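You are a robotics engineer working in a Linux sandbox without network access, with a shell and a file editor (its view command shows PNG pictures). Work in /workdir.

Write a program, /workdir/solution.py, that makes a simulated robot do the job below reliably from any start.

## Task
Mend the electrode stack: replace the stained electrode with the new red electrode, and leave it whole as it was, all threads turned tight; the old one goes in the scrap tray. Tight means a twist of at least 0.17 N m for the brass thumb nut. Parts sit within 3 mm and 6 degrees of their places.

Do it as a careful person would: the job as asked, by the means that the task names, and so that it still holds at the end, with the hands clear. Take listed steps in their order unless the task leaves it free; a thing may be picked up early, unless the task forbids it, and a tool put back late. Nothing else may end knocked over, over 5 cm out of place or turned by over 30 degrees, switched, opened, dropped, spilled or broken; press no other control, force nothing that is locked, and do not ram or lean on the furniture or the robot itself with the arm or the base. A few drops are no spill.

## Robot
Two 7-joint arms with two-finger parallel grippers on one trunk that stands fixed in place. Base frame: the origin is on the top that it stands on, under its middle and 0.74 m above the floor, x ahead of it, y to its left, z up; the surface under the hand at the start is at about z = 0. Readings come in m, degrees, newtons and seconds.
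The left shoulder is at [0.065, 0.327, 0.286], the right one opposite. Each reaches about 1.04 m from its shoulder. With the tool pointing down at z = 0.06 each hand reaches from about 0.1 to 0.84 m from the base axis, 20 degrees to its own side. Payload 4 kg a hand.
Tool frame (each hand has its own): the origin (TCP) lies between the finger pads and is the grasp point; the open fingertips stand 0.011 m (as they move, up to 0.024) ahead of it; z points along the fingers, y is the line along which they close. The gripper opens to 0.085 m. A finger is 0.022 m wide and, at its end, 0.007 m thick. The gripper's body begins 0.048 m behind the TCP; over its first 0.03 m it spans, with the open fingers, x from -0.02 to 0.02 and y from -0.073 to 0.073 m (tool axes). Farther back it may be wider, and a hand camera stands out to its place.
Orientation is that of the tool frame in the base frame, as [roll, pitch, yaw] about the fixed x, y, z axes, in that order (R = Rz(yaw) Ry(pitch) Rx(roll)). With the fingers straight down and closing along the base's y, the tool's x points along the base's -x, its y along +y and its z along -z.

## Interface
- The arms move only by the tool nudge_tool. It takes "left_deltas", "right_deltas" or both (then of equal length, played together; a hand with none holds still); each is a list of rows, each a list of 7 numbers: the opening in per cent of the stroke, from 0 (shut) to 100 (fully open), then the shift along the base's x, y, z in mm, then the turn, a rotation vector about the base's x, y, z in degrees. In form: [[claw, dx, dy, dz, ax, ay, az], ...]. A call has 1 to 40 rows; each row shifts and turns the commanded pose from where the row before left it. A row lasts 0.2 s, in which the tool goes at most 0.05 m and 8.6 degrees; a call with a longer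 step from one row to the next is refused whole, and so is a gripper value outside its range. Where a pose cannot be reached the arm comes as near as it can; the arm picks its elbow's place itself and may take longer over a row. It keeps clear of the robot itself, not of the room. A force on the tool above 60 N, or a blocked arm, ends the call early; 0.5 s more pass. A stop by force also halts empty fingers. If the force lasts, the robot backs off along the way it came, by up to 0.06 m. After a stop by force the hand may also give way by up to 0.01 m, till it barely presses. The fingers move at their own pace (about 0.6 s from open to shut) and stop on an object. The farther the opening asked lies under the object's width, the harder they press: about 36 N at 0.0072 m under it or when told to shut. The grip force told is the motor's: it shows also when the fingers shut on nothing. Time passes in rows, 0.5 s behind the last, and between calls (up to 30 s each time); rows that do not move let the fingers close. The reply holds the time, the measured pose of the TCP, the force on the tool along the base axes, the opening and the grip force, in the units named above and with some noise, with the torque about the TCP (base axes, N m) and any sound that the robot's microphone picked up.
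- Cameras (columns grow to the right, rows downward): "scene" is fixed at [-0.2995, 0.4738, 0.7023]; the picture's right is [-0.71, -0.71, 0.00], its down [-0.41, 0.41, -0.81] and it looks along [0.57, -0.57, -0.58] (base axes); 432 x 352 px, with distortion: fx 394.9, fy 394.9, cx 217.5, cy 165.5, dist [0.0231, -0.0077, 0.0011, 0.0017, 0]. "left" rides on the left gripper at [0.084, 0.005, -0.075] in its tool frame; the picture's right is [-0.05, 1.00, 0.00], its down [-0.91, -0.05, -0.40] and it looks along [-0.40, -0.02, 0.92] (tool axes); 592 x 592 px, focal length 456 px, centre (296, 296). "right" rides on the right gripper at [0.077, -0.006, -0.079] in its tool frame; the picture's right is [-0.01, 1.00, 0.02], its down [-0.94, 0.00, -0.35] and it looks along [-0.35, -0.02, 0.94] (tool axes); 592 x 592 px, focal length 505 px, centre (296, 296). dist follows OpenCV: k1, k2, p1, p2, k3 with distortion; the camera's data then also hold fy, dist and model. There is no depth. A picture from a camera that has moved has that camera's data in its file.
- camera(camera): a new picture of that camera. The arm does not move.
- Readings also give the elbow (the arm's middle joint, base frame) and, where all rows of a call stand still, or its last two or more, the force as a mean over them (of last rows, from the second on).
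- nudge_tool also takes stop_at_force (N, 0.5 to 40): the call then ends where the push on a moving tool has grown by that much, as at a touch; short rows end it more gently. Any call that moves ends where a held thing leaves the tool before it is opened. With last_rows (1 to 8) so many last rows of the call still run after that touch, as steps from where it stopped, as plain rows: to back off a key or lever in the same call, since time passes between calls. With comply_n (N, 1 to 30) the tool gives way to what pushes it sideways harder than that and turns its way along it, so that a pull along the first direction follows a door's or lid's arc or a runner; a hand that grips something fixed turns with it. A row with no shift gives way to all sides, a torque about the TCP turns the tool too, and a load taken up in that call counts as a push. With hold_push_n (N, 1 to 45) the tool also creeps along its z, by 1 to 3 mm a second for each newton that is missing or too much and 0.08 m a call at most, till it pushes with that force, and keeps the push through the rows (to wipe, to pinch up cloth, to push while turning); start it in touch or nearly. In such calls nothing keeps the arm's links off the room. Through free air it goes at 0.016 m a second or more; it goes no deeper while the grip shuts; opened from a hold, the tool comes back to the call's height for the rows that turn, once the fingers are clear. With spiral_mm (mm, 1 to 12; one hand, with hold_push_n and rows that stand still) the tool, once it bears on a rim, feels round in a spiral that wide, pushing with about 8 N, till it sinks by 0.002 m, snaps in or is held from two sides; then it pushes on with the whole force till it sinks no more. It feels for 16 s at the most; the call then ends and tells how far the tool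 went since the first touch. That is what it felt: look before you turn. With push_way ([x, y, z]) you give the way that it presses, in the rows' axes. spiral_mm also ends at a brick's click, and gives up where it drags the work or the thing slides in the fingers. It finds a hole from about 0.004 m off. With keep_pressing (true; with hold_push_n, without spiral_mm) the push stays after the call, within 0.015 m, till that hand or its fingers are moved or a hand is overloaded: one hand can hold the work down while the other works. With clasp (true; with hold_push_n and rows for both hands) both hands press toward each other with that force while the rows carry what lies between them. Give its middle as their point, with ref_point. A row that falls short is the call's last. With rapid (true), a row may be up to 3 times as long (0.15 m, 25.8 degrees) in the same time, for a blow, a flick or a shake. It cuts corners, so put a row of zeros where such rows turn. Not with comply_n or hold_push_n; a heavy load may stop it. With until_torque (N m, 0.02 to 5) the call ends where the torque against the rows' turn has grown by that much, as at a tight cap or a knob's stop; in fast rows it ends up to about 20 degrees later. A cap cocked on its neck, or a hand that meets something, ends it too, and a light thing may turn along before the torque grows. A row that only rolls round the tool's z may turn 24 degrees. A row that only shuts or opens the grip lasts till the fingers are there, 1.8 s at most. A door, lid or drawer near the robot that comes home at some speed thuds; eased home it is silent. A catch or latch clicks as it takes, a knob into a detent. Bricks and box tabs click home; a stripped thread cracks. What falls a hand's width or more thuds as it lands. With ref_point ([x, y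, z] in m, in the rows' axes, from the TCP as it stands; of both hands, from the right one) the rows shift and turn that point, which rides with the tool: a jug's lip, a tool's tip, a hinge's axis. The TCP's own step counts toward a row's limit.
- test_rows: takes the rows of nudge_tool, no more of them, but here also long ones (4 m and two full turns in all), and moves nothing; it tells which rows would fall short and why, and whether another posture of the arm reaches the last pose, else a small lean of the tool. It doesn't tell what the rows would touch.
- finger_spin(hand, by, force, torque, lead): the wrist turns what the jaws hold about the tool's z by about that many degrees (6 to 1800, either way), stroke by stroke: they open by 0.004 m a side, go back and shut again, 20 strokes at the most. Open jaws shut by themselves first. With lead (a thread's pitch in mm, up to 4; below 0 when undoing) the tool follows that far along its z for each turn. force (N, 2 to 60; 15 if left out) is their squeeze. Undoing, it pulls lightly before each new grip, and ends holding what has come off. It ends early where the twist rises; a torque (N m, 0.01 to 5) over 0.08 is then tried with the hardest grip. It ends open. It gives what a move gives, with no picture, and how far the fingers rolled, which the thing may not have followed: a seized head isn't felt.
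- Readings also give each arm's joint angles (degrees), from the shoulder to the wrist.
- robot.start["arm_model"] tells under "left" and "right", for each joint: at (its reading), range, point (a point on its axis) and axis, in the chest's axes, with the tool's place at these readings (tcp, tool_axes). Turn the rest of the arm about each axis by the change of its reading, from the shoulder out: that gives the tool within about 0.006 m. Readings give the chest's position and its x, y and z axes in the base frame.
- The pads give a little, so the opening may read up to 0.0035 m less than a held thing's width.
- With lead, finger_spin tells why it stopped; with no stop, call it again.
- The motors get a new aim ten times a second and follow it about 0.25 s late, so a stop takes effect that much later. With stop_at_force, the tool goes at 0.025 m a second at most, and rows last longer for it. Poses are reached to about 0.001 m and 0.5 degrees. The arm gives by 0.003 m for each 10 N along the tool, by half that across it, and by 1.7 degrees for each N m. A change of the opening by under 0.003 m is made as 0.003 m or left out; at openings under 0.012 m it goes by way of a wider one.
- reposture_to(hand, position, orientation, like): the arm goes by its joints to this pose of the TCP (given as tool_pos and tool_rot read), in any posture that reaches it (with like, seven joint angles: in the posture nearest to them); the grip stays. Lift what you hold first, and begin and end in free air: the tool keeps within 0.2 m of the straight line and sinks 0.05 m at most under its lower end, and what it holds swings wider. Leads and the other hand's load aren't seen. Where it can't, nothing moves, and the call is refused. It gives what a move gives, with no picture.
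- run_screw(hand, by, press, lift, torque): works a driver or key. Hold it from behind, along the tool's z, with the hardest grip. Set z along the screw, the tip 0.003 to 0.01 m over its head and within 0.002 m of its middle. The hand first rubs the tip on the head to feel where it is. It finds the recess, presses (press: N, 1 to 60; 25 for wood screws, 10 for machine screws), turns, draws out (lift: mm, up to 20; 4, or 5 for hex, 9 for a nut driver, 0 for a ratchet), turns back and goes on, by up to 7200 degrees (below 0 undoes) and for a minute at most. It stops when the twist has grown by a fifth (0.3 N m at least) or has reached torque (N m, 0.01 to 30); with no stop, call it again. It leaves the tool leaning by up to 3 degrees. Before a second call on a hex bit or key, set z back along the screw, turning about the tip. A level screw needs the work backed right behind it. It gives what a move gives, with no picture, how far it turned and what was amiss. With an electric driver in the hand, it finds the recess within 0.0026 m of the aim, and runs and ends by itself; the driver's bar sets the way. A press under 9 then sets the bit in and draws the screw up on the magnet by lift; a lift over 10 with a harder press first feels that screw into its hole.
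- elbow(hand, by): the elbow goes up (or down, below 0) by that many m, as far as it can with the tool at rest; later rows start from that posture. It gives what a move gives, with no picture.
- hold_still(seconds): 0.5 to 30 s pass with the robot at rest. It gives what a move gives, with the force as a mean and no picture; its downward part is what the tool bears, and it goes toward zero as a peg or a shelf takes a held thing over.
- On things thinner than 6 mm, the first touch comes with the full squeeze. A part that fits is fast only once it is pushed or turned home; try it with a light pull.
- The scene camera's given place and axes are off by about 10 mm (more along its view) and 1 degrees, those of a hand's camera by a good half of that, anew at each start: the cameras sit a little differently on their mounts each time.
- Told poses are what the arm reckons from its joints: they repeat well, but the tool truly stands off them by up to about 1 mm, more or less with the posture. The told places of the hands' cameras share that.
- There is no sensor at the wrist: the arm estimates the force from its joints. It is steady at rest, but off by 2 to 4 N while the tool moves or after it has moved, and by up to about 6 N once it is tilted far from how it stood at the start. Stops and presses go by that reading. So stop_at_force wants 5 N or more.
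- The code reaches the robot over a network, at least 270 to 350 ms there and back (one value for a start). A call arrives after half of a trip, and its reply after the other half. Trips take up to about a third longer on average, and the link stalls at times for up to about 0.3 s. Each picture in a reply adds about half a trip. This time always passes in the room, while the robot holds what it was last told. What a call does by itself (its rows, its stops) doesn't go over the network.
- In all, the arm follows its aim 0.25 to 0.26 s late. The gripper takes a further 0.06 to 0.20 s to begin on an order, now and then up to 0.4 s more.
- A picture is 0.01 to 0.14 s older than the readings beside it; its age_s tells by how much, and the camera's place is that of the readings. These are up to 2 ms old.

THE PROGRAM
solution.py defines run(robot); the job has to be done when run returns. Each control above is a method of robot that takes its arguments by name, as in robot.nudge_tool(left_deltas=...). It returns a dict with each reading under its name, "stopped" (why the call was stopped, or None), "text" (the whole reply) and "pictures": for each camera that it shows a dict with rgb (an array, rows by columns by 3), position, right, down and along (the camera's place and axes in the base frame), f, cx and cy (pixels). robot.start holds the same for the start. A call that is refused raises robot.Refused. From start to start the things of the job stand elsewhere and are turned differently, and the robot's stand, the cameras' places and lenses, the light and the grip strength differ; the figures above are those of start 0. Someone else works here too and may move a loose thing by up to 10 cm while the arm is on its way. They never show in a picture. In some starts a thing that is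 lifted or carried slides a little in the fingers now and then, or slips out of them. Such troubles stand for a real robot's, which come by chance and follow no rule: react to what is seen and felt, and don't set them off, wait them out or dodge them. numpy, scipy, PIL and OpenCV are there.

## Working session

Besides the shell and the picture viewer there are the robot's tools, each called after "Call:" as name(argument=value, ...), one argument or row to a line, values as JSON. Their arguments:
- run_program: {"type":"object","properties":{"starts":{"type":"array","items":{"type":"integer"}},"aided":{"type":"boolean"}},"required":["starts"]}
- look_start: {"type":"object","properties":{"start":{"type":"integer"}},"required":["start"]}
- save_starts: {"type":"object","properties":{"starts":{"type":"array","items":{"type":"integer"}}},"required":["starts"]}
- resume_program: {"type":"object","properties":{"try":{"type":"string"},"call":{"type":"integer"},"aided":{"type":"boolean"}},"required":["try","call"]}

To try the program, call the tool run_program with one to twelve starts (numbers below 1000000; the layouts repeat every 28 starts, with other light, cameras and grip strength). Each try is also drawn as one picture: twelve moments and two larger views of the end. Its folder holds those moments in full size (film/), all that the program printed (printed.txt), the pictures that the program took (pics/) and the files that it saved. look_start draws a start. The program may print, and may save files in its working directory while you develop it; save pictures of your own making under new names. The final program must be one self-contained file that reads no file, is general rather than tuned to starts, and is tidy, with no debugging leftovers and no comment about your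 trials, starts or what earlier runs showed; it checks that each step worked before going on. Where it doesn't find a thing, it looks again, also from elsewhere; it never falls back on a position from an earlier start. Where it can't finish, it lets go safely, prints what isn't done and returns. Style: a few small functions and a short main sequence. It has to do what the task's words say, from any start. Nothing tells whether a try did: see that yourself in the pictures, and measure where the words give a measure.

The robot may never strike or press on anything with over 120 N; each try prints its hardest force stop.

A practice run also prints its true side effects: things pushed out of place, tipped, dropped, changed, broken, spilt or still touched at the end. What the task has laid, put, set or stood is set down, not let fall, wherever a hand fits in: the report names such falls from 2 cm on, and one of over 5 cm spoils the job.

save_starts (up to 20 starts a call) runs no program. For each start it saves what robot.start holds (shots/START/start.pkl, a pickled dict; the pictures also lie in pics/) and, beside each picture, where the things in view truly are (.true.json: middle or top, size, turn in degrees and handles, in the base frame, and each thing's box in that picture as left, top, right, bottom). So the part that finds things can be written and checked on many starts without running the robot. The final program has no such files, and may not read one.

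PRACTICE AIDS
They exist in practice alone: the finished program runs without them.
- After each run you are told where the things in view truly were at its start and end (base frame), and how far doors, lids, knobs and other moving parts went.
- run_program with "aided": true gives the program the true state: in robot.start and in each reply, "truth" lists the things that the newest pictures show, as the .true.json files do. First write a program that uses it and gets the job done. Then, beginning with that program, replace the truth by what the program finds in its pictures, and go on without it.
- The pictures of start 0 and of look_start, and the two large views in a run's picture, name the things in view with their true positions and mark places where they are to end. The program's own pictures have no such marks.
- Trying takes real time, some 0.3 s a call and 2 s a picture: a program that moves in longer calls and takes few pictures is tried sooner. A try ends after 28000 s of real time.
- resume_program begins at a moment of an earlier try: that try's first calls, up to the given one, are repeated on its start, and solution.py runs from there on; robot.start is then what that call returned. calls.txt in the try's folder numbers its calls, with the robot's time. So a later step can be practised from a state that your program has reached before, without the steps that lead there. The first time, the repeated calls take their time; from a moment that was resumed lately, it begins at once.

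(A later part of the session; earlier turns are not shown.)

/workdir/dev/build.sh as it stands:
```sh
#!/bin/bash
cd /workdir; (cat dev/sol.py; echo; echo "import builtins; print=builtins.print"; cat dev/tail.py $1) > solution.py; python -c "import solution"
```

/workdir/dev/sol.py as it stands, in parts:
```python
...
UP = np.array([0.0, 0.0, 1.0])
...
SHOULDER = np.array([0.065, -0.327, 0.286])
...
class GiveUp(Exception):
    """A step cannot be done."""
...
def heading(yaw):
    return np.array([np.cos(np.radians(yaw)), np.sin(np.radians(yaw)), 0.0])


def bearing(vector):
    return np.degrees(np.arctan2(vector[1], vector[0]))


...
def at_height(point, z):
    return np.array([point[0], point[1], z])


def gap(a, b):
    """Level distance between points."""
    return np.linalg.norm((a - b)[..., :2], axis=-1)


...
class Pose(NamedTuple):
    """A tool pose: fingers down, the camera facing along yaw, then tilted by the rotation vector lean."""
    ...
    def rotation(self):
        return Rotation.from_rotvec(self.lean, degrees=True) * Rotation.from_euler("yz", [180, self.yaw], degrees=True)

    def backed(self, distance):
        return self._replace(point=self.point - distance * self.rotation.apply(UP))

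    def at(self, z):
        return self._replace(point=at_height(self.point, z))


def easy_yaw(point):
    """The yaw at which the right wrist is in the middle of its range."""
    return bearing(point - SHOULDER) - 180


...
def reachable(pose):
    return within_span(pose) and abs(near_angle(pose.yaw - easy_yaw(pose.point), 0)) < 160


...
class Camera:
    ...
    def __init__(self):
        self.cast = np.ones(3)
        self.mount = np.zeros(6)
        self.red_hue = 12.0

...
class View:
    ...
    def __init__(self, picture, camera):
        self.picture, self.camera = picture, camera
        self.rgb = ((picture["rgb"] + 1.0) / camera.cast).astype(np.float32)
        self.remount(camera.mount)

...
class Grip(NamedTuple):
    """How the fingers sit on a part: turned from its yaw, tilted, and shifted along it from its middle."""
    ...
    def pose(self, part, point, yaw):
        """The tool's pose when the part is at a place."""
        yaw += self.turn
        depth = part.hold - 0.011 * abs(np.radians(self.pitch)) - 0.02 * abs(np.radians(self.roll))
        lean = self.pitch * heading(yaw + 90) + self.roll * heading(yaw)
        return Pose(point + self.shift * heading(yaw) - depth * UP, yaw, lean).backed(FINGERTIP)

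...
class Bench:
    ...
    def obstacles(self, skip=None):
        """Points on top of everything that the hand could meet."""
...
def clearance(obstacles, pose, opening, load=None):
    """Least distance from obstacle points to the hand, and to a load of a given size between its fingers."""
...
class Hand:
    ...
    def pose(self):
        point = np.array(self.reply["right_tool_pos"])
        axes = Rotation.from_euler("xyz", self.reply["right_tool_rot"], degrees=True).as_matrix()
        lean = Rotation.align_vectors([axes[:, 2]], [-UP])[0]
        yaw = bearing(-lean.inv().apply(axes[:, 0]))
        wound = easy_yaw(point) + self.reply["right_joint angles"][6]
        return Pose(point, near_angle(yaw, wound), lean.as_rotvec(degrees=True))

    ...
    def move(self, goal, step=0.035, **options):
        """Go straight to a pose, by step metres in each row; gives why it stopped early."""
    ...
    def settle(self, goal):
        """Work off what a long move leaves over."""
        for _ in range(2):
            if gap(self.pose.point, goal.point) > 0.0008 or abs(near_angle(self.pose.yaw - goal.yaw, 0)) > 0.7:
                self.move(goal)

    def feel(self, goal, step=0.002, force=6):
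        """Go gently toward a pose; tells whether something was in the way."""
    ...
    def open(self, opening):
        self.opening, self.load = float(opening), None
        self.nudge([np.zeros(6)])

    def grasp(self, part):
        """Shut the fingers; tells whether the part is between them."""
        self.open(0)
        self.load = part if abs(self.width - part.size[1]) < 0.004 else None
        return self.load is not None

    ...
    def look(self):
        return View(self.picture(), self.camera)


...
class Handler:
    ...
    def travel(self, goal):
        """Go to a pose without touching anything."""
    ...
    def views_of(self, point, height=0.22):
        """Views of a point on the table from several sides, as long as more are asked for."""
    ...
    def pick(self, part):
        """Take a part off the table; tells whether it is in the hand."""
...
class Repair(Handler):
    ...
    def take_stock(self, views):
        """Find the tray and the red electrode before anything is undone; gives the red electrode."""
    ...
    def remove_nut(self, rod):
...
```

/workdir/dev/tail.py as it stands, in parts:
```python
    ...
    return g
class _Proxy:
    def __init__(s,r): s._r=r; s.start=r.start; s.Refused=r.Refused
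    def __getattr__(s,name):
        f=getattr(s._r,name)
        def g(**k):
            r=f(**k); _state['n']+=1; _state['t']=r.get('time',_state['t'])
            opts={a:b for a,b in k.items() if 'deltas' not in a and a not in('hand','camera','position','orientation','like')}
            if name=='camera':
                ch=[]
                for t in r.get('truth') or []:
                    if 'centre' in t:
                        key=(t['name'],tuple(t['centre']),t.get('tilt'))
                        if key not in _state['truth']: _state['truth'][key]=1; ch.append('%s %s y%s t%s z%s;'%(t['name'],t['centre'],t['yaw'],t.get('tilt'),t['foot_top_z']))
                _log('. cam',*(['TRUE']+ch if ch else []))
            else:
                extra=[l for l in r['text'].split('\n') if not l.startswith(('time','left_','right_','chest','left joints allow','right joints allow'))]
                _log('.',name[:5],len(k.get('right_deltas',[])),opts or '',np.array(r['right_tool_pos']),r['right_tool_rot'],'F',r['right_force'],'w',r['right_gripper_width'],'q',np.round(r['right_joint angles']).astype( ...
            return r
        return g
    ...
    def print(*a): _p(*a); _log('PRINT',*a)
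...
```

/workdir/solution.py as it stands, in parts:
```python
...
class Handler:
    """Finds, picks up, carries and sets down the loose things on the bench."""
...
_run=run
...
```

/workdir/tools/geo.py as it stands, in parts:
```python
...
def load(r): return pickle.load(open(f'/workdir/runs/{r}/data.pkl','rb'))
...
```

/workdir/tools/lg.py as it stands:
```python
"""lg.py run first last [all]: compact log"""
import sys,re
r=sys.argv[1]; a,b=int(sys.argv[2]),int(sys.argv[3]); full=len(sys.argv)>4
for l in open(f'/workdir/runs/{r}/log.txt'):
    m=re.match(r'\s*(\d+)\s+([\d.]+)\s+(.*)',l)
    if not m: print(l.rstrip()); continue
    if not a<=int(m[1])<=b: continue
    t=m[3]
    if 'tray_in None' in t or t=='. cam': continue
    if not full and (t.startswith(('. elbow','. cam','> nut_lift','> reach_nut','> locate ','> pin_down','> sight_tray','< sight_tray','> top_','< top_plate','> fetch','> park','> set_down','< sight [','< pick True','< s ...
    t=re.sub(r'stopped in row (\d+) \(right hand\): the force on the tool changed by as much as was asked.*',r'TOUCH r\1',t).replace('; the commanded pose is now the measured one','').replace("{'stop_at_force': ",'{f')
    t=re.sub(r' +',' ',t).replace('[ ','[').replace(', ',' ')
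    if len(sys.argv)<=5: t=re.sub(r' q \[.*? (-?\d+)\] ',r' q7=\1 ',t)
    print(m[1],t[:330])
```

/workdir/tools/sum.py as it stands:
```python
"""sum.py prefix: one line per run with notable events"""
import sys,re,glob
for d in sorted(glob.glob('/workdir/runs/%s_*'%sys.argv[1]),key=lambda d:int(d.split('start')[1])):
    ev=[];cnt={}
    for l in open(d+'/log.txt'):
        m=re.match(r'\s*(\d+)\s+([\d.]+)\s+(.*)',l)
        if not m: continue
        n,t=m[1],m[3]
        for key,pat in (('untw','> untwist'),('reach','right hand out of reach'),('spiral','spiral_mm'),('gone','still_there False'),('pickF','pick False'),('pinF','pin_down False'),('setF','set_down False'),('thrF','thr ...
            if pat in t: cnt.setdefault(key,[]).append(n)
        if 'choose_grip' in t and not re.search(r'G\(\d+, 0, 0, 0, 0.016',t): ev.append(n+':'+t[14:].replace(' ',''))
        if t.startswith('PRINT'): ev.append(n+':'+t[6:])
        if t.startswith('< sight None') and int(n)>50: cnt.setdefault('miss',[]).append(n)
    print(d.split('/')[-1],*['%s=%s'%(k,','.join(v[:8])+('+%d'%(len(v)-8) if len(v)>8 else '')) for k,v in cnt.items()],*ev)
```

```bash
cd /workdir; python tools/sum.py 031; python tools/lg.py 031_start53 430 520 | cut -c1-220 | head -70
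```

```text
031_start34 untw=2 gone=386 pickF=387 194:G(180,0,0,0.015,0.008) 452:calls 452 sim 1410.9 cpu 8
031_start35 untw=2 spiral=236,264 467:calls 467 sim 1688.7 cpu 8
031_start47 untw=2,387 424:calls 424 sim 1406.3 cpu 7
031_start49 untw=2 gone=256 pickF=257 lowT=416 442:calls 442 sim 1422.9 cpu 7
031_start51 untw=2,179 gone=196 pickF=197 spiral=291 428:calls 428 sim 1286.0 cpu 7
031_start52 untw=2 gone=325 pickF=326 199:G(180,0,0,0.015,0.016) 475:calls 475 sim 1585.6 cpu 8
031_start53 untw=2 gone=207 pickF=208 heard=400 miss=412,414,416,418,420,424,426,429+4 pinF=426 reach=434 400:the thumb nut slipped out of the fingers 515:GiveUp('thereisnoroomtotakeholdofthethumbnut') 515:Stopped: there is no room to take hold of the thumb nut. Not done: both nuts tight. 517:calls 517 sim 1536.2 cpu 9
031_start54 untw=2,85,95,414 reach=86 lowT=378 451:calls 451 sim 1448.4 cpu 7
031_start55 untw=2 436:calls 436 sim 1507.1 cpu 8
431 < sight None
434 . nudge 12 [0.3466 0.2192 0.3696] [-180.0 -0.2 78.8] F [1.2 -0.4 -1.5] w 0.0379 q7=16 e0.53 right hand out of reach approached as far as the arm can: row 10 (row 10: joint 6 at its end (1 is at the shoulder); short b
438 < pin_down True <thumb nut [0.3113 0.2233 0.0117] -78.3 fallen>
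438 < choose_grip G(0 0 0 0 0.016)
442 < still_there True
444 < still_there True
446 < free_spot [[0.196 0.02 0.0113] -78.3305]
450 . nudge 25 {f6} [0.197 0.0203 0.0255] [-180.0 -0.1 101.8] F [0.1 -0.7 1.1] w 0.0211 q7=28 e0.62 TOUCH r24
451 . nudge 9 {f6} [0.1969 0.0205 0.0255] [-180.0 -0.1 101.8] F [0.2 -1.1 0.6] w 0.0211 q7=28 e0.62 TOUCH r5
453 > pick <thumb nut [0.196 0.02 0.0113] -78.3>
458 < pin_down True <thumb nut [0.197 0.0198 0.0121] -78.3>
458 < choose_grip G(0 0 0 0 0.016)
462 < still_there True
464 < still_there True
466 > thread_on <thumb nut [0.197 0.0198 0.0121] -78.3> [0.2989 0.0058 0.128 ] 0.1354
471 . nudge 3 {f6} [0.2985 0.0064 0.1494] [-179.8 -0.1 101.9] F [-0.1 0.5 0.5] w 0.0211 q7=45 e0.67 TOUCH r3
472 . nudge 5 {f6} [0.2985 0.0064 0.1494] [-179.8 -0.1 101.9] F [0.2 0.5 0.2] w 0.0211 q7=45 e0.67 TOUCH r5
472 < thread_on True
473 . finge 0 {'by': 360 'lead': 1.0} [0.2986 0.0058 0.1484] [179.9 0.5 -78.5] F [0.0 -1.2 0.7] w 0.0316 q7=-110 e0.66 fingers rolled: 360.0 strokes: 3
479 < nut_lift 0.0052
479 > tighten <thumb nut [0.2989 0.0058 0.1338] -78.3> [0.2989 0.0058 0.128 ]
486 < nut_lift 0.0043
490 . finge 0 {'by': 1800 'lead': 1.0 'torque': 0.35} [0.2985 0.0061 0.1442] [-179.6 -0.3 -168.1] F [1.3 -0.6 -0.5] w 0.0316 q7=-175 e0.58 fingers rolled: 990.0 strokes: 6
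498 > start_nut <thumb nut [0.2989 0.0058 0.1328] -78.3> [0.2989 0.0058 0.128 ]
498 > pick <thumb nut [0.2989 0.0058 0.1328] -78.3>
503 < sight None
507 < sight None
513 < sight None
515 < pin_down True <thumb nut [0.4926 0.029 0.0415] -78.3>
515 ! choose_grip GiveUp('there is no room to take hold of the thumb nut')
515 ! pick GiveUp('there is no room to take hold of the thumb nut')
515 ! fetch GiveUp('there is no room to take hold of the thumb nut')
515 ! start_nut GiveUp('there is no room to take hold of the thumb nut')
515 ! tighten GiveUp('there is no room to take hold of the thumb nut')
515 PRINT Stopped: there is no room to take hold of the thumb nut. Not done: both nuts tight.
515 > stand_clear
517 PRINT calls 517 sim 1536.2 cpu 9
```

```bash
cd /workdir && python tools/lg.py 031_start53 479 500 all | cut -c1-200; ls runs/031_start53/pics | tail -30 | tr '\n' ' '; cat tools/pics.py; python tools/lg.py 031_start53 392 412 | cut -c1-250
```

```text
479 < nut_lift 0.0052
479 > tighten <thumb nut [0.2989 0.0058 0.1338] -78.3> [0.2989 0.0058 0.128 ]
479 > nut_lift <thumb nut [0.2989 0.0058 0.1338] -78.3> [0.2989 0.0058 0.128 ]
480 . nudge 1 [0.2993 0.0058 0.1785] [-179.8 0.0 41.6] F [-0.3 -1.7 -1.5] w 0.0377 q7=-8 e0.68
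481 . nudge 8 [0.2982 0.006 0.1788] [179.9 -0.1 101.8] F [1.7 -1.2 -1.4] w 0.0377 q7=46 e0.67
483 . nudge 8 [0.2995 0.0054 0.1788] [-179.8 -0.1 41.4] F [-0.1 -0.5 0.1] w 0.0377 q7=-8 e0.68
485 . nudge 16 [0.2993 0.0054 0.1787] [179.9 0.2 161.8] F [0.7 -0.6 -0.4] w 0.0377 q7=99 e0.67
486 < nut_lift 0.0043
486 > reach_nut <thumb nut [0.2989 0.0058 0.1328] -78.3>
487 . nudge 8 [0.2978 0.0059 0.1623] [-179.8 0.3 101.2] F [0.9 -1.6 -0.2] w 0.0377 q7=45 e0.67
488 . nudge 1 [0.2995 0.0061 0.1632] [179.9 -0.1 101.9] F [0.0 -1.5 -0.5] w 0.0377 q7=46 e0.67
489 . nudge 5 {f6} [0.2991 0.0058 0.1464] [179.9 -0.1 101.9] F [-0.3 -0.6 1.8] w 0.0377 q7=46 e0.67
490 . finge 0 {'by': 1800 'lead': 1.0 'torque': 0.35} [0.2985 0.0061 0.1442] [-179.6 -0.3 -168.1] F [1.3 -0.6 -0.5] w 0.0316 q7=-175 e0.58 fingers rolled: 990.0 strokes: 6
490 > nut_lift <thumb nut [0.2989 0.0058 0.1328] -78.3> [0.2989 0.0058 0.128 ]
491 . nudge 1 [0.2985 0.0061 0.1442] [-179.6 -0.3 -168.1] F [1.3 -0.6 -0.6] w 0.0377 q7=-175 e0.58
492 . nudge 1 [0.2992 0.0061 0.1788] [-179.7 -0.3 -168.1] F [0.3 0.3 -1.7] w 0.0377 q7=-175 e0.58
493 . nudge 34 [0.2995 0.0058 0.1789] [179.8 0.2 101.5] F [0.3 -1.3 -0.5] w 0.0377 q7=54 e0.67
494 . cam TRUE brass thumb nut [0.299 0.006 0.124] y86.0 t180 z[0.117 0.131];
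495 . nudge 8 [0.2982 0.0062 0.179 ] [-179.8 0.1 41.4] F [0.3 -1.2 -1.0] w 0.0377 q7=1 e0.67
497 . nudge 16 [0.2983 0.0057 0.1788] [179.9 -0.2 162.0] F [0.7 -1.0 -1.1] w 0.0377 q7=108 e0.68
498 > start_nut <thumb nut [0.2989 0.0058 0.1328] -78.3> [0.2989 0.0058 0.128 ]
498 > fetch <thumb nut [0.2989 0.0058 0.1328] -78.3>
498 > pick <thumb nut [0.2989 0.0058 0.1328] -78.3>
498 > locate <thumb nut [0.2989 0.0058 0.1328] -78.3>
498 > pin_down <thumb nut [0.2989 0.0058 0.1328] -78.3>
499 . nudge 2 [0.2985 0.0058 0.2203] [179.8 -0.2 161.8] F [0.1 -0.5 -1.1] w 0.0377 q7=108 e0.68
500 . nudge 8 [0.341 0.0447 0.2194] [-179.6 -0.1 101.7] F [0.5 -1.5 -0.5] w 0.0377 q7=55 e0.66
518_right.json 518_right.png 521_right.json 521_right.png 523_right.json 523_right.png 525_right.json 525_right.png 534_right.json 534_right.png 536_right.json 536_right.png 538_right.json 538_right.png 541_right.json 541_right.png 543_right.json 543_right.png 545_right.json 545_right.png 547_right.json 547_right.png 549_right.json 549_right.png 551_right.json 551_right.png 553_right.json 553_right.png 555_right.json 555_right.png import json,cv2,numpy as np
def pic(path):
    j=json.load(open(path[:-4]+'.json')); p={k:np.array(j[k]) for k in('position','right','down','along')}
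    p.update(f=j['f'],cx=j['cx'],cy=j['cy'],rgb=cv2.imread(path)[...,::-1].copy()); return p
395 < still_there True
397 < still_there True
399 > thread_on <thumb nut [0.1801 0.0843 0.0121] -78.3> [0.2989 0.0058 0.128 ] 0.1354
400 . nudge 4 [0.1793 0.0837 0.1838] [-180.0 -0.2 101.7] F [0.3 -1.2 -1.2] w 0.0 q7=25 e0.67 heard: thud thud stopped in row 4 (right hand): the held thing left the tool
400 ! thread_on Dropped('the thumb nut slipped out of the fingers')
400 PRINT the thumb nut slipped out of the fingers
409 > pick <thumb nut [0.1793 0.0837 0.1838] -78.3 fallen>
412 < sight None
```

```bash
cd /workdir && ls runs/031_start53/pics/*.png | tail -36 | xargs -n1 basename | tr '\n' ' '; cat tools/mont.py; grep -n "TRUE.*nut" runs/031_start53/log.txt | cut -c1-200 | tail -12
```

```text
446_right.png 449_right.png 451_right.png 453_right.png 455_right.png 457_right.png 459_right.png 461_right.png 463_right.png 466_right.png 468_right.png 470_right.png 473_right.png 475_right.png 480_right.png 482_right.png 494_right.png 496_right.png 500_right.png 502_right.png 516_right.png 518_right.png 521_right.png 523_right.png 525_right.png 534_right.png 536_right.png 538_right.png 541_right.png 543_right.png 545_right.png 547_right.png 549_right.png 551_right.png 553_right.png 555_right.png import sys,cv2,numpy as np,glob,os
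def mont(files,out,cols=3,size=592,label=True):
    ims=[]
    for f in files:
        im=cv2.imread(f) if isinstance(f,str) else f
        im=cv2.resize(im,(size,size),interpolation=cv2.INTER_AREA if im.shape[0]>size else cv2.INTER_CUBIC)
        if label and isinstance(f,str): cv2.putText(im,os.path.basename(f)[:-4],(3,14),0,0.5,(0,255,255),1)
        ims.append(im)
    while len(ims)%cols: ims.append(np.zeros_like(ims[0]))
    cv2.imwrite(out,np.vstack([np.hstack(ims[i:i+cols]) for i in range(0,len(ims),cols)]))
if __name__=='__main__':
    mont(sys.argv[4:],sys.argv[1],int(sys.argv[2]),int(sys.argv[3]))
8:  6   18.6  . cam TRUE white electrode [0.292, 0.041, 0.019] y-79.0 t0 z[0.011, 0.028]; green electrode [0.292, 0.041, 0.035] y-79.0 t0 z[0.028, 0.043]; red electrode [0.293, 0.179, 0.005] y-173.0 t
82: 56  179.6    . cam TRUE blue electrode [0.292, 0.041, 0.096] y-79.0 t0 z[0.088, 0.103]; brass thumb nut [0.285, 0.076, 0.124] y91.0 t0 z[0.117, 0.131];
94: 65  267.3    . cam TRUE brass thumb nut [0.285, 0.076, 0.126] y-101.0 t0 z[0.119, 0.133];
120: 81  337.0    . cam TRUE brass thumb nut [0.196, 0.021, 0.005] y-94.0 t0 z[-0.003, 0.012];
132: 90  427.1    . cam TRUE brass thumb nut [0.299, 0.006, 0.124] y-84.0 t0 z[0.117, 0.131];
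142: 97  511.9    . cam TRUE brass thumb nut [0.299, 0.006, 0.126] y85.0 t0 z[0.119, 0.134];
167:113  566.9   . cam TRUE brass thumb nut [0.18, 0.084, 0.005] y-94.0 t0 z[-0.003, 0.012];
653:405 1240.1   . cam TRUE brass thumb nut [0.311, 0.223, 0.005] y-6.0 t180 z[-0.003, 0.012];
735:456 1335.5      . cam TRUE brass thumb nut [0.197, 0.02, 0.005] y-6.0 t180 z[-0.003, 0.012];
789:494 1492.5   . cam TRUE brass thumb nut [0.299, 0.006, 0.124] y86.0 t180 z[0.117, 0.131];
```

```bash
cd /workdir/runs/031_start53/pics && python ../../../tools/mont.py /workdir/out/m.png 3 420 516_right.png 521_right.png 534_right.png 536_right.png 553_right.png 555_right.png
```

```text
(no output)
```

View /workdir/out/m.png

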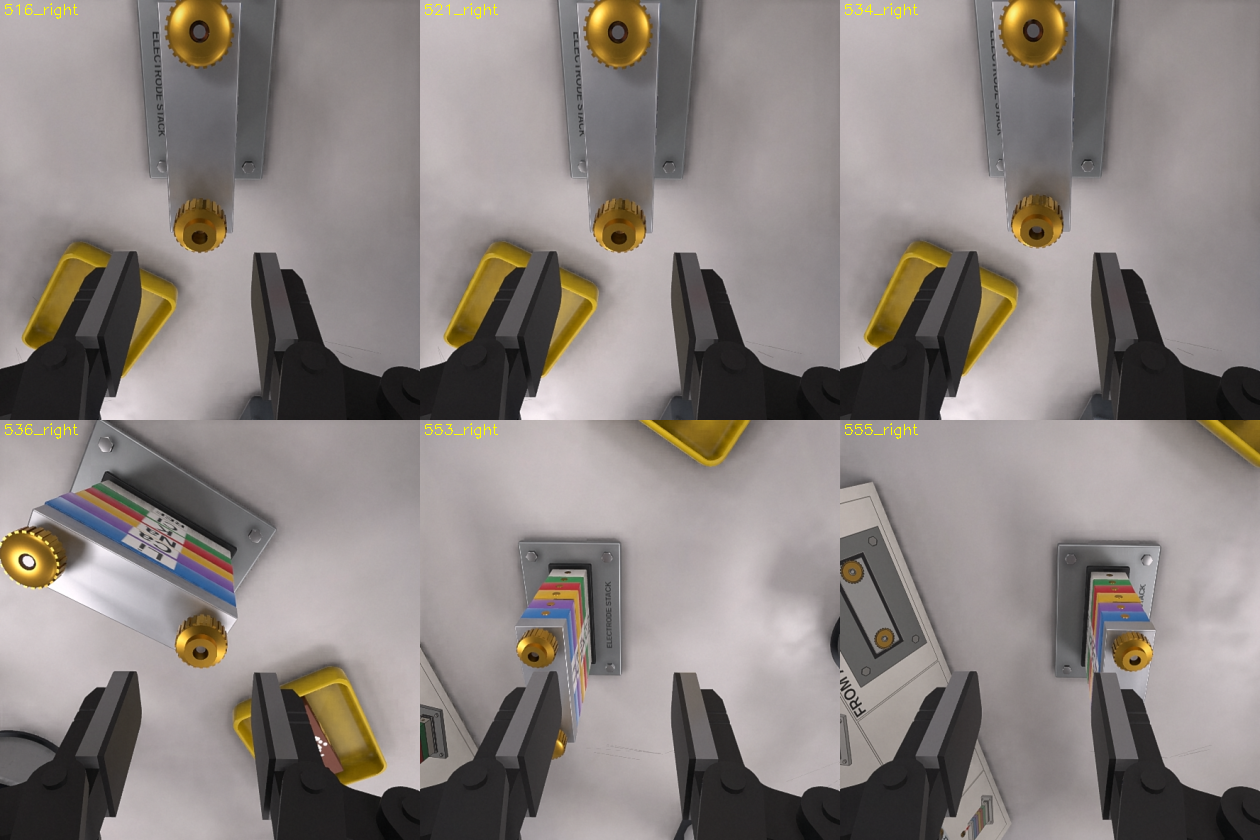

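```bash
cd /workdir; cat exp/base.py; grep -ho "red electrode [^;]*" runs/0[13]*/log.txt | grep -v " t0 " | head; for d in runs/018_* runs/030_* runs/031_*; do grep -H -B1 "Dropped(" $d/log.txt | grep "nudge\|finge" | cut -c1-210 | head -1; done; grep -h "TRUE" runs/018_*/log.txt runs/03*/log.txt | tr ';' '\n' | grep -v " t0 \|leaflet\|^$" | sed 's/.*TRUE//' | head -20; grep -n "fit_mount\|measure_stack\|touch\|remove_nut" runs/031_start53/log.txt | cut -c1-220
```

```text
import numpy as np, cv2, pickle
from scipy.spatial.transform import Rotation as Rot
np.set_printoptions(precision=4,suppress=True,linewidth=200)
DOWN=np.diag([-1.,1,-1])
def ori(yaw,pitch=0,roll=0): return Rot.from_euler('z',yaw,degrees=True).as_matrix()@Rot.from_euler('yx',[-pitch,roll],degrees=True).as_matrix()@DOWN
SKIP=('time','left_','right_','chest','left joints allow','right joints allow')
class Arm:
    def __init__(s,robot,h): s.r=robot; s.h=h; s.last=robot.start; s.claw=100
    @property
    def p(s): return np.array(s.last[s.h+'_tool_pos'])
    @property
    def R(s): return Rot.from_euler('xyz',s.last[s.h+'_tool_rot'],degrees=True).as_matrix()
    def log(s,tag,r):
        s.last=r; h=s.h
        print(tag,'t',r['time'],s.p,r[h+'_tool_rot'],'F',r[h+'_force'],'T',r[h+'_torque'],'w',r[h+'_gripper_width'],r[h+'_grip_force'],'q',np.round(r[h+'_joint angles']).astype(int),[l for l in r['text'].split('\n') if not l.startswith(SKIP)])
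        return r
    def rows(s,rows,tag='rows',**k): return s.log(tag,s.r.nudge_tool(**{s.h+'_deltas':[[float(x) for x in r] for r in rows]},**k))
    def go(s,p,R=None,step=35,**k):
        d=(np.array(p)-s.p)*1000; w=np.zeros(3) if R is None else Rot.from_matrix(R@s.R.T).as_rotvec(degrees=True)
        n=int(max(np.linalg.norm(d)/step,np.linalg.norm(w)/8))+1
        return s.rows([[s.claw,*(d/n),*(w/n)]]*n,'go',**k)
    def grip(s,mm):
        s.claw=mm/85*100; return s.rows([[s.claw,0,0,0,0,0,0]],'grip')
    def spin(s,**k): return s.log('spin',s.r.finger_spin(hand=s.h,**k))
    def look(s,names=()):
        r=s.r.camera(camera=s.h)
        for t in r.get('truth',[]):
            if any(n in t['name'] for n in names): print('   ',t)
        return r
    def tidy(s,p=None,yaw=None):
        p=s.p if p is None else np.array(p)
        R=s.R if yaw is None else ori(yaw)
        yaw=np.degrees(np.arctan2(-R[1,0],-R[0,0]))
        sg=1 if s.h=='right' else -1
        d=np.degrees(np.arctan2(p[1]+sg*0.33,p[0]-0.06))
        like=[sg*d,20,0,90,0,70,(180+sg*(yaw-d)+180)%360-180]
        return s.log('tidy',s.r.reposture_to(hand=s.h,position=[float(x) for x in p],orientation=[float(x) for x in Rot.from_matrix(R).as_euler('xyz',degrees=True)],like=[float(x) for x in like]))
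    def unwrap(s,p,yaw,q7=0):
        sg=1 if s.h=='right' else -1
        d=np.degrees(np.arctan2(p[1]+sg*0.33,p[0]-0.06))
        m=d-180+sg*q7; return m+(yaw-m+180)%360-180
    def to(s,p,yaw,step=35,**k):
        p=np.array(p,float); R0=s.R
        y0=s.unwrap(s.p,np.degrees(np.arctan2(-R0[1,0],-R0[0,0])),s.last[s.h+'_joint angles'][6]); y1=s.unwrap(p,yaw)
        d=(p-s.p)*1000
        n=int(max(np.linalg.norm(d)/step,abs(y1-y0)/8))+1
        Rs=[R0]+[ori(y0+(y1-y0)*(i+1)/n) for i in range(n)]
        rows=[[s.claw,*(d/n),*Rot.from_matrix(Rs[i+1]@Rs[i].T).as_rotvec(degrees=True)] for i in range(n)]
        for i in range(0,n,40):
            r=s.rows(rows[i:i+40],'to',**k)
            assert 'out of reach' not in r['text']
            if r['stopped']: break
        return r
    def fine(s,p,yaw,tol=0.0002):
        p=np.array(p); out=[]
        for i in range(10):
            e=p-s.p; w=Rot.from_matrix(ori(yaw)@s.R.T).as_rotvec(degrees=True)
            out.append('%.1f/%.1f'%(np.hypot(*e[:2])*1000,np.abs(w).max()))
            if np.hypot(*e[:2])<tol and np.abs(w).max()<0.25: break
            s.last=s.r.nudge_tool(**{s.h+'_deltas':[[float(x) for x in [s.claw,*(e*1000),*w]]]})
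        print('FINE',*out)
red electrode [0.1844 0.0553 0.0117] -47.4>
red electrode [0.1844 0.0553 0.0117] -47.4>
red electrode [0.1844 0.0553 0.0117] -47.4>
red electrode [0.1844 0.0553 0.0117] -47.4>
red electrode [0.1844 0.0553 0.0117] -47.4>
red electrode [0.1844 0.0553 0.0117] -47.4>
red electrode [0.1842 0.0549 0.0108] -47.6>
red electrode [0.1842 0.0549 0.0108] -47.6> [0.3201 0.0019 0.1291] 0.0575
red electrode [0.2101 0.1736 0.014 ] 1.9>
red electrode [0.2101 0.1736 0.014 ] 1.9>
runs/018_start17/log.txt-161  572.2    . nudge 25 {'stop_at_force': 6} [0.0843 0.1003 0.0314] [179.8, -0.1, 84.2] F [0.9, -0.3, -0.3] w 0.0 q [ 64  45 -34 108  40  39 -39] e0.58 stopped in row 14 (right hand): 
runs/031_start53/log.txt-400 1234.1   . nudge 4  [0.1793 0.0837 0.1838] [-180.0, -0.2, 101.7] F [0.3, -1.2, -1.2] w 0.0 q [ 68  24  -7 100   3  56  25] e0.67 heard: thud, thud stopped in row 4 (right hand): the
 spares case [0.432, -0.417, 0.026] y85.0 t180 z[0.0, 0.052]
 spares case [0.379, -0.435, 0.077] y-89.0 t90 z[-0.009, 0.163]
 spares case [0.485, -0.473, 0.078] y-90.0 t90 z[-0.004, 0.161]
 brass thumb nut [0.311, 0.223, 0.005] y-6.0 t180 z[-0.003, 0.012]
 brass thumb nut [0.197, 0.02, 0.005] y-6.0 t180 z[-0.003, 0.012]
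 brass thumb nut [0.299, 0.006, 0.124] y86.0 t180 z[0.117, 0.131]
38: 33   62.6  < fit_mount [[ 0.0077  0.0032  0.0002  0.001   0.0003 -0.0012] [[0.2843 0.0763 0.1318] [0.2989 0.0058 0.1323]] 0.1697]
40: 33   62.6 > measure_stack [[0.2843 0.0763 0.1318] [0.2989 0.0058 0.1323]]
42: 34   65.4  > touch [0.2843 0.0763 0.1318] -78.3305
48: 39   79.7  < touch 0.1283
50: 40   79.7  > touch [0.2916 0.041  0.1143] -78.3305
56: 45   89.6  < touch 0.1143
57: 45   89.6 < measure_stack 
66: 45   89.6 > remove_nut [0.2843 0.0763 0.128 ]
113: 77  332.4 < remove_nut <thumb nut [0.196  0.02   0.0113] -78.3>
114: 77  332.4 > remove_nut [0.2989 0.0058 0.128 ]
162:110  563.4 < remove_nut <thumb nut [0.18   0.084  0.0113] -78.3>
```

```bash
cd /workdir && for d in runs/017_* runs/018_* runs/030_* runs/031_*; do n=$(grep "PRINT.*slipped" $d/log.txt | awk '{print $1}'); for k in $n; do echo "== $d"; python tools/lg.py $(basename $d) $((k-4)) $((k+6)) all | grep -v "^[0-9]* >" | cut -c1-190 | grep -v "PRINT\|^[0-9]* !" ; done; done
```

```text
== runs/018_start1
107 . nudge 1 [0.2662 -0.1953 0.1619] [-179.9 0.2 87.6] F [1.3 -1.7 0.7] w 0.0448 q7=35 e0.70
108 . nudge 1 [0.2652 -0.1943 0.1619] [180.0 0.2 87.6] F [1.6 -1.9 0.6] w 0.0448 q7=35 e0.70
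109 . nudge 8 {f6} [0.2645 -0.1956 0.1238] [179.8 -0.1 87.6] F [1.6 -0.4 0.4] w 0.0448 q7=24 e0.69
110 . nudge 1 [0.2649 -0.1955 0.1241] [179.7 -0.1 87.6] F [2.4 -0.3 0.3] w 0.0279 q7=24 e0.69
111 . nudge 8 {f12} [0.266 -0.1953 0.1437] [179.7 -0.1 87.6] F [-0.1 -0.6 -1.9] w 0.0 q7=30 e0.69 stopped in row 5 (right hand): the held thing left the tool
112 . nudge 1 [0.2661 -0.1952 0.1437] [179.8 -0.2 87.6] F [0.0 -0.5 -2.0] w 0.0445 q7=30 e0.69
113 . nudge 1 [0.266 -0.1959 0.1728] [179.7 -0.2 87.6] F [0.7 -1.3 -1.8] w 0.0445 q7=40 e0.70
114 . cam TRUE blue electrode [0.265 -0.195 0.092] y-92.0 t0 z[0.084 0.099]; clamp bar [0.265 -0.195 0.105] y-92.0 t0 z[0.099 0.11];
114 < top_colour grey
114 < top_plate <clamp bar None 0.0>
115 . nudge 1 [0.2661 -0.1956 0.1728] [179.8 -0.2 87.6] F [0.5 -1.2 -1.6] w 0.0445 q7=39 e0.70
116 . nudge 1 [0.2654 -0.1941 0.1617] [179.8 -0.2 87.5] F [-0.1 -2.2 1.4] w 0.0445 q7=36 e0.70
117 . nudge 1 [0.2648 -0.195 0.1621] [-179.9 0.2 87.6] F [0.4 -1.5 1.1] w 0.0445 q7=35 e0.70
== runs/018_start17
157 . nudge 2 [0.2277 0.259 0.0567] [180.0 0.0 -6.0] F [2.1 -0.9 -0.8] w 0.0293 q7=-90 e0.52
157 < set_down False
157 < free_spot [[0.084 0.1 0.0063] -95.8979]
158 . nudge 1 [0.2274 0.2594 0.0715] [180.0 0.0 -6.0] F [1.5 0.1 -1.1] w 0.0293 q7=-89 e0.53
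159 . nudge 12 [0.0843 0.0993 0.0716] [-179.8 0.4 83.7] F [2.0 0.0 0.8] w 0.0293 q7=-35 e0.60
160 . nudge 1 [0.0837 0.1003 0.0568] [179.8 -0.1 84.2] F [0.4 0.0 -1.0] w 0.0293 q7=-37 e0.60
161 . nudge 25 {f6} [0.0843 0.1003 0.0314] [179.8 -0.1 84.2] F [0.9 -0.3 -0.3] w 0.0 q7=-39 e0.58 stopped in row 14 (right hand): the held thing left the tool
162 . nudge 6 [0.0836 0.1009 0.2187] [179.8 -0.1 84.2] F [1.8 -0.1 0.8] w 0.0 q7=-24 e0.66
163 . nudge 2 [0.1375 0.1237 0.2203] [-179.9 0.0 84.2] F [1.0 -1.1 -0.6] w 0.0 q7=-18 e0.64
164 . cam TRUE yellow electrode [0.119 0.093 -0.001] y-83.0 t0 z[-0.009 0.007]; clamp bar [0.16 0.167 -0.003] y-77.0 t0 z[-0.009 0.003]; brass thumb nut [0.183 0.07 -0.001] y-162.0 t0 z[-0.0
164 < sight [[0.1147 0.1299 0.0063] [0.1226 0.0553 0.0063]]
165 . nudge 3 [0.0373 0.1348 0.2204] [179.8 -0.1 84.1] F [0.9 -1.4 -0.6] w 0.0 q7=-30 e0.64
166 < sight [[0.1149 0.1285 0.0063] [0.1229 0.0538 0.0063]]
166 < pin_down True <yellow electrode [0.1186 0.0923 0.0073] -84.0 fallen>
167 . nudge 8 [0.2519 0.0089 0.2203] [-179.9 -0.2 84.1] F [0.8 0.4 0.9] w 0.0 q7=4 e0.67
== runs/030_start39
136 . nudge 1 [0.2477 0.0348 0.1754] [179.9 0.0 85.9] F [0.1 -0.7 0.9] w 0.0476 q7=5 e0.66
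137 . nudge 1 [0.2485 0.0337 0.1752] [179.9 0.0 85.9] F [-0.2 -0.5 0.9] w 0.0476 q7=5 e0.66
138 . nudge 15 {f6} [0.248 0.0335 0.1013] [179.9 0.0 85.9] F [0.8 -0.1 -0.7] w 0.0476 q7=0 e0.64
139 . nudge 1 [0.2479 0.0333 0.1013] [-179.8 0.3 86.0] F [0.4 -0.9 0.4] w 0.0316 q7=0 e0.64
140 . nudge 15 {f12} [0.2479 0.0336 0.1533] [-179.8 -0.4 85.9] F [0.5 -0.5 -0.4] w 0.0 q7=4 e0.66 stopped in row 11 (right hand): the held thing left the tool
141 . nudge 1 [0.248 0.0336 0.1531] [-179.8 -0.4 85.9] F [0.5 -0.4 -0.4] w 0.0479 q7=4 e0.66
142 . nudge 1 [0.2479 0.034 0.1878] [-179.8 -0.4 85.9] F [-0.1 -0.7 0.1] w 0.0479 q7=6 e0.67
143 . cam TRUE yellow electrode [0.248 0.035 0.067] y-94.0 t0 z[0.059 0.076];
143 < top_colour purple
143 < top_plate <purple electrode None 0.0>
144 . nudge 1 [0.2478 0.0339 0.1874] [-179.8 -0.4 85.9] F [-0.1 -0.7 0.2] w 0.0479 q7=6 e0.67
145 . nudge 1 [0.2486 0.0333 0.1739] [179.9 0.0 85.9] F [0.6 0.1 0.7] w 0.0479 q7=5 e0.66
146 . nudge 15 {f6} [0.2486 0.0336 0.1031] [179.9 0.0 85.9] F [-0.1 -0.9 -0.5] w 0.0479 q7=0 e0.64
== runs/031_start53
396 . nudge 12 {f6} [0.1801 0.0846 0.0254] [-179.9 -0.1 101.7] F [-0.1 -0.6 0.8] w 0.0379 q7=24 e0.61
397 < still_there True
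398 . nudge 1 [0.18 0.0846 0.0258] [-179.9 -0.1 101.7] F [0.2 -0.6 0.6] w 0.0209 q7=24 e0.61
399 . nudge 4 [0.1797 0.084 0.0713] [-179.9 -0.1 101.7] F [-0.4 -0.9 -2.1] w 0.0209 q7=24 e0.63
399 < pick True
400 . nudge 4 [0.1793 0.0837 0.1838] [-180.0 -0.2 101.7] F [0.3 -1.2 -1.2] w 0.0 q7=25 e0.67 heard: thud thud stopped in row 4 (right hand): the held thing left the tool
401 . nudge 1 [0.1795 0.0839 0.1835] [-179.9 -0.1 101.7] F [0.2 -1.5 0.0] w 0.0379 q7=25 e0.67
402 . nudge 2 [0.1799 0.0839 0.2289] [-179.9 -0.1 101.7] F [-0.4 -1.2 -0.6] w 0.0379 q7=25 e0.68
403 . nudge 5 [0.2983 0.0055 0.2282] [-179.8 -0.2 101.7] F [-0.4 0.1 -0.9] w 0.0379 q7=46 e0.69
404 . nudge 2 [0.2987 0.007 0.1789] [179.6 0.1 101.7] F [0.0 -1.4 0.3] w 0.0379 q7=44 e0.68
405 . cam TRUE brass thumb nut [0.311 0.223 0.005] y-6.0 t180 z[-0.003 0.012];
406 . nudge 8 [0.2989 0.0059 0.1789] [-179.9 0.0 41.5] F [0.1 -1.6 -1.2] w 0.0379 q7=-8 e0.68
```

```bash
cd /workdir && python - <<'E'
s=open('dev/tail.py').read()
s=s.replace('''    def __init__(s,r): s._r=r; s.start=r.start; s.Refused=r.Refused
''','''    def __init__(s,r):
        s._r=r; s.start=r.start; s.Refused=r.Refused; s._old=[]
        if REPLAY:
            with open('/workdir/runs/%s/replies.pkl'%REPLAY[0],'rb') as f: s._old=[pickle.load(f) for _ in range(REPLAY[1]+1)]
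            s.start=_unpack(s._old.pop(0))
        _record(s.start)
''')
s=s.replace("r=f(**k); _state['n']+=1;","r=_unpack(s._old.pop(0)) if s._old else HOOK(s._r,name,k); _record(r); _state['n']+=1;")
s=s.replace("class _Proxy:",'''REPLAY=None
def HOOK(robot,name,k): return getattr(robot,name)(**k)
def _record(r):
    r=dict(r); r['pictures']={c:dict(p,rgb=p.get('png') if 'png' in p else cv2.imencode('.png',p['rgb'],[cv2.IMWRITE_PNG_COMPRESSION,1])[1]) for c,p in (r.get('pictures') or {}).items() if c=='right'}
    for p in r['pictures'].values(): p.pop('png',None)
    with open('replies.pkl','ab') as f: pickle.dump(r,f)
def _unpack(r):
    return dict(r,pictures={c:dict(p,png=p['rgb'],rgb=cv2.imdecode(p['rgb'],1)) for c,p in r['pictures'].items()})
class _Proxy:''')
open('dev/tail.py','w').write(s)
E
cat > exp/drop1.py <<'E'

def truth(hand,names):
    r=hand.robot.camera(camera='right')
    for t in r['truth']:
        if any(n in t['name'] for n in names) and 'centre' in t: print('  ',t['name'],t['centre'],'y',t['yaw'],'t',t.get('tilt'),t['foot_top_z'])
def tip(rep,nut,a,b,yaw):
    hand=rep.hand; c=at_height(nut.point,rep.bench.table+0.0105)
    def P(pitch,dz): return Pose(c+dz*UP,yaw,pitch*heading(yaw+90)).backed(0.017)
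    hand.open(nut.size[1]+0.016)
    rep.travel(P(a,0.05)); hand.settle(P(a,0.05))
    hand.feel(P(a,-0.004),0.004); hand.move(hand.pose.at(hand.height+0.002))
    print('grasp',hand.grasp(nut),hand.width,hand.height-P(a,0).point[2])
    hand.move(P(a,0.05)); hand.move(P(b,0.05)); print(hand.reply['text'][-150:] if 'out of reach' in hand.reply['text'] else '',hand.reply['right_joint angles'])
    hand.feel(P(b,-0.004),0.003); print('down',hand.height-P(b,0).point[2])
    hand.open(nut.size[1]+0.008); hand.move(P(b,0.05),0.015)
    hand.move(Pose(c+0.07*UP,yaw)); truth(hand,['nut'])
    hand.move(Pose(c+0.07*UP,yaw+50)); truth(hand,[])
def mend(repair,views,to_do):
    red=repair.take_stock(views)
    nuts=[repair.remove_nut(rod) for rod in repair.bench.rods]
    print('nuts off at call',_state['n'])
    nut=nuts[1]
    for k in range(4):
        tip(repair,nut,20,-50,bearing(nut.point-SHOULDER)+180)
        t=[t for t in repair.hand.robot.camera(camera='right')['truth'] if 'nut' in t['name']]
        nut.point=min((np.array(x['centre']) for x in t),key=lambda p:gap(p,nut.point))
        for v in itertools.islice(repair.views_of(nut.point),4): pass
E
dev/build.sh exp/drop1.py; python - <<'E'
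import sys; sys.path.insert(0,'/workdir/dev')
from sol import *
p=Pose(np.zeros(3),0,-50*heading(90)); print(p.rotation.as_matrix().round(2)); print('cam',p.rotation.apply([.08,0,-.08]))
E
```

```text
[[-0.64  0.    0.77]
 [-0.    1.   -0.  ]
 [-0.77 -0.   -0.64]]
cam [-1.12706564e-01  2.00269946e-18 -9.86054667e-03]
```

```bash
cd /workdir && python - <<'E'
s=open('exp/drop1.py').read()
s=s.replace("def tip(rep,nut,a,b,yaw):","def tip(rep,nut,a,b):").replace("    hand.open(nut.size[1]+0.016)\n","""    hand.open(nut.size[1]+0.016)
    for t in (-90,90,-60,60,-120,120):
        yaw=easy_yaw(c)+t
        if all(reachable(P(x,0)) and clearance(rep.bench.obstacles(nut),P(x,0),0.04)>0.01 for x in (a,0,b)): break
    else: raise GiveUp('no yaw')
    print('turn',t,yaw)
""",1).replace("tip(repair,nut,20,-50,bearing(nut.point-SHOULDER)+180)","tip(repair,nut,-20,50)")
open('exp/drop1.py','w').write(s)
E
dev/build.sh exp/drop1.py
```

```text
(no output)
```

Call:
run_program(
  starts=[53],
  aided=true,
)

```text
start 53: the program ran to its end; ended at 565 s after 112 calls; force stops 0; side effects: none; picture: runs/032_start53/film.png
truly, at the start (base frame, m): white electrode middle [0.292, 0.041, 0.019], turned -79.0 degrees; green electrode middle [0.292, 0.041, 0.035], turned -79.0 degrees; red electrode middle [0.293, 0.179, 0.005], turned -173.0 degrees; yellow electrode middle [0.292, 0.041, 0.065], turned -79.0 degrees; purple electrode middle [0.292, 0.041, 0.08], turned -79.0 degrees; blue electrode middle [0.292, 0.041, 0.095], turned -79.0 degrees; clamp bar middle [0.292, 0.041, 0.109], turned -79.0 degrees; brass thumb nut middle [0.285, 0.076, 0.121], turned -79.0 degrees; brass thumb nut middle [0.299, 0.006, 0.122], turned 105.0 degrees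; stained electrode middle [0.292, 0.041, 0.05], turned -79.0 degrees; scrap tray inside top [0.235, -0.174, 0.001], turned -109.0 degrees; leaflet middle [0.499, 0.199, 0.13], turned -66.0 degrees; scrap tray middle [0.235, -0.174, 0.009], turned -109.0 degrees; spares case middle [0.559, -0.356, 0.022], turned -95.0 degrees; service case middle [0.311, 0.559, 0.034], turned -83.0 degrees
truly, at the end (base frame, m): white electrode middle [0.292, 0.041, 0.019], turned -79.0 degrees; green electrode middle [0.292, 0.041, 0.035], turned -79.0 degrees; red electrode middle [0.293, 0.179, 0.005], turned -173.0 degrees; yellow electrode middle [0.292, 0.041, 0.065], turned -79.0 degrees; purple electrode middle [0.292, 0.041, 0.08], turned -79.0 degrees; blue electrode middle [0.292, 0.041, 0.096], turned -79.0 degrees; clamp bar middle [0.292, 0.041, 0.109], turned -79.0 degrees; brass thumb nut middle [0.196, 0.021, 0.005], turned -100.0 degrees; brass thumb nut middle [0.18, 0.084, 0.005], turned -93.0 degrees; stained electrode middle [0.292, 0.041, 0.05], turned -79.0 degrees; scrap tray inside top [0.235, -0.174, 0.001], turned -109.0 degrees; leaflet middle [0.499, 0.199, 0.13], turned -66.0 degrees; scrap tray middle [0.235, -0.174, 0.009], turned -109.0 degrees
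nuts off at call 109
Stopped: no yaw. Not done: stained electrode to the scrap tray; stack rebuilt with the red electrode; both nuts tight.
calls 112 sim 564.9 cpu 3
```

```bash
cd /workdir && cat > tools/offline.py <<'E'
"""state(run,N): replay N recorded calls offline through solution.py; gives (module, repair)"""
import sys,os,importlib
sys.path.insert(0,'/workdir')
def state(run,n):
    os.makedirs('/tmp/off',exist_ok=True); os.chdir('/tmp/off')
    for f in ('log.txt','replies.pkl'):
        if os.path.exists(f): os.remove(f)
    import solution as S; importlib.reload(S)
    S.REPLAY=(run,n); S._record=lambda r:None
    class End(BaseException): pass
    def hook(*a): raise End()
    S.HOOK=hook
    class R:
        start=None
        class Refused(Exception): pass
        def __getattr__(s,n): return None
    keep=[]; init=S.Handler.__init__
    def i(s,*a): init(s,*a); keep.append(s)
    S.Handler.__init__=i
    try: S._run(S._Proxy(R()))
    except End: pass
    os.chdir('/workdir')
    return S,keep[0]
E
cat > /tmp/a.py <<'E'
import sys; sys.path.insert(0,'/workdir/tools')
from offline import state
S,rep=state('032_start53',109); globals().update(vars(S))
b=rep.bench; nut=b.parts[-1]; c=at_height(nut.point,b.table+.0105)
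for t in range(-150,180,30):
    yaw=easy_yaw(c)+t; P=lambda x:Pose(c,yaw,x*heading(yaw+90)).backed(0.017)
    print(t,round(yaw),[(bool(reachable(P(x))),round(clearance(b.obstacles(nut),P(x),0.04),3)) for x in (-20,0,50)])
E
python /tmp/a.py; ls -la runs/032_start53/replies.pkl
```

```text
nuts off at call 109
-150 -256 [(True, np.float64(0.014)), (True, np.float64(0.016)), (True, np.float64(-0.013))]
-120 -226 [(True, np.float64(-0.012)), (True, np.float64(0.008)), (True, np.float64(-0.013))]
-90 -196 [(True, np.float64(-0.026)), (True, np.float64(-0.011)), (True, np.float64(0.012))]
-60 -166 [(True, np.float64(-0.005)), (True, np.float64(-0.005)), (True, np.float64(-0.034))]
-30 -136 [(True, np.float64(-0.001)), (True, np.float64(0.02)), (False, np.float64(-0.044))]
0 -106 [(True, np.float64(0.016)), (True, np.float64(0.016)), (False, np.float64(-0.0))]
30 -76 [(True, np.float64(0.026)), (True, np.float64(0.016)), (False, np.float64(0.011))]
60 -46 [(True, np.float64(0.028)), (True, np.float64(0.018)), (True, np.float64(-0.032))]
90 -16 [(True, np.float64(0.021)), (True, np.float64(0.019)), (True, np.float64(-0.045))]
120 14 [(True, np.float64(-0.006)), (True, np.float64(0.013)), (True, np.float64(-0.021))]
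150 44 [(True, np.float64(-0.015)), (True, np.float64(0.012)), (True, np.float64(-0.007))]
-rw-r--r-- 1 agent agent 10147866 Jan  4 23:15 runs/032_start53/replies.pkl
```

```bash
cd /workdir && cat > exp/drop1.py <<'E'

REPLAY=('032_start53',109)
def truth(hand,names,near):
    r=hand.robot.camera(camera='right')
    t=min((t for t in r['truth'] if any(n in t['name'] for n in names) and 'centre' in t),key=lambda t:gap(np.array(t['centre']),near))
    print('  ',_state['n'],t['name'],t['centre'],'y',t['yaw'],'t',t.get('tilt'),t['foot_top_z']); return t
def spot(self,part):
    bench, obstacles = self.bench, self.bench.obstacles(part)
    cells = bench.cells[::2, ::2][bench.heights[::2, ::2] == 0] + part.size[2] * UP
    cells = cells[(cells[:, 0] > 0.08) & (gap(cells, SHOULDER) > 0.28) & (gap(cells, SHOULDER) < 0.62)]
    cost = gap(cells, bench.middle) + 0.3 * np.abs(gap(cells, SHOULDER) - 0.42)
    for cell in cells[np.argsort(cost)]:
        for t in (90,-90,60,-60,120,-120):
            yaw=easy_yaw(cell)+t
            if all(reachable(p) and clearance(obstacles,p,0.04,part.size+0.04)>0.012 for p in (Grip(pitch=a).pose(part,cell,yaw) for a in (0,30,62))): return cell,yaw
def mend(repair,views,to_do):
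    red=repair.take_stock(views)
    nuts=[repair.remove_nut(rod) for rod in repair.bench.rods]
    nut=nuts[1]; hand=repair.hand; bench=repair.bench
    repair.pick(nut)
    cell,yaw=spot(repair,nut); print(cell,yaw)
    for k in range(4):
        pose=Pose(at_height(cell,bench.table+0.012),yaw,62*heading(yaw+90)).backed(0.021)
        repair.travel(pose.at(0.07)); print(hand.reply['right_joint angles'],hand.reply['right_elbow'])
        hand.feel(pose.at(pose.point[2]-0.006)); print('down',hand.height-pose.point[2])
        hand.open(nut.size[1]+0.008); hand.move(pose.at(0.07),0.015)
        nut.point=cell
        for v in itertools.islice(repair.views_of(nut.point),4): pass
        t=truth(hand,['nut'],cell); nut.point=at_height(t['centre'],t['foot_top_z'][1])
        pose=Pose(at_height(t['centre'],t['centre'][2]+0.02),yaw)
        hand.open(nut.size[1]+0.016); repair.travel(pose.backed(0.045)); hand.look()
        if k==3: break
        hand.feel(pose,0.004); hand.look(); print('grasp',hand.grasp(nut),hand.width); hand.move(pose.backed(0.045),0.015)
E
dev/build.sh exp/drop1.py
```

```text
(no output)
```

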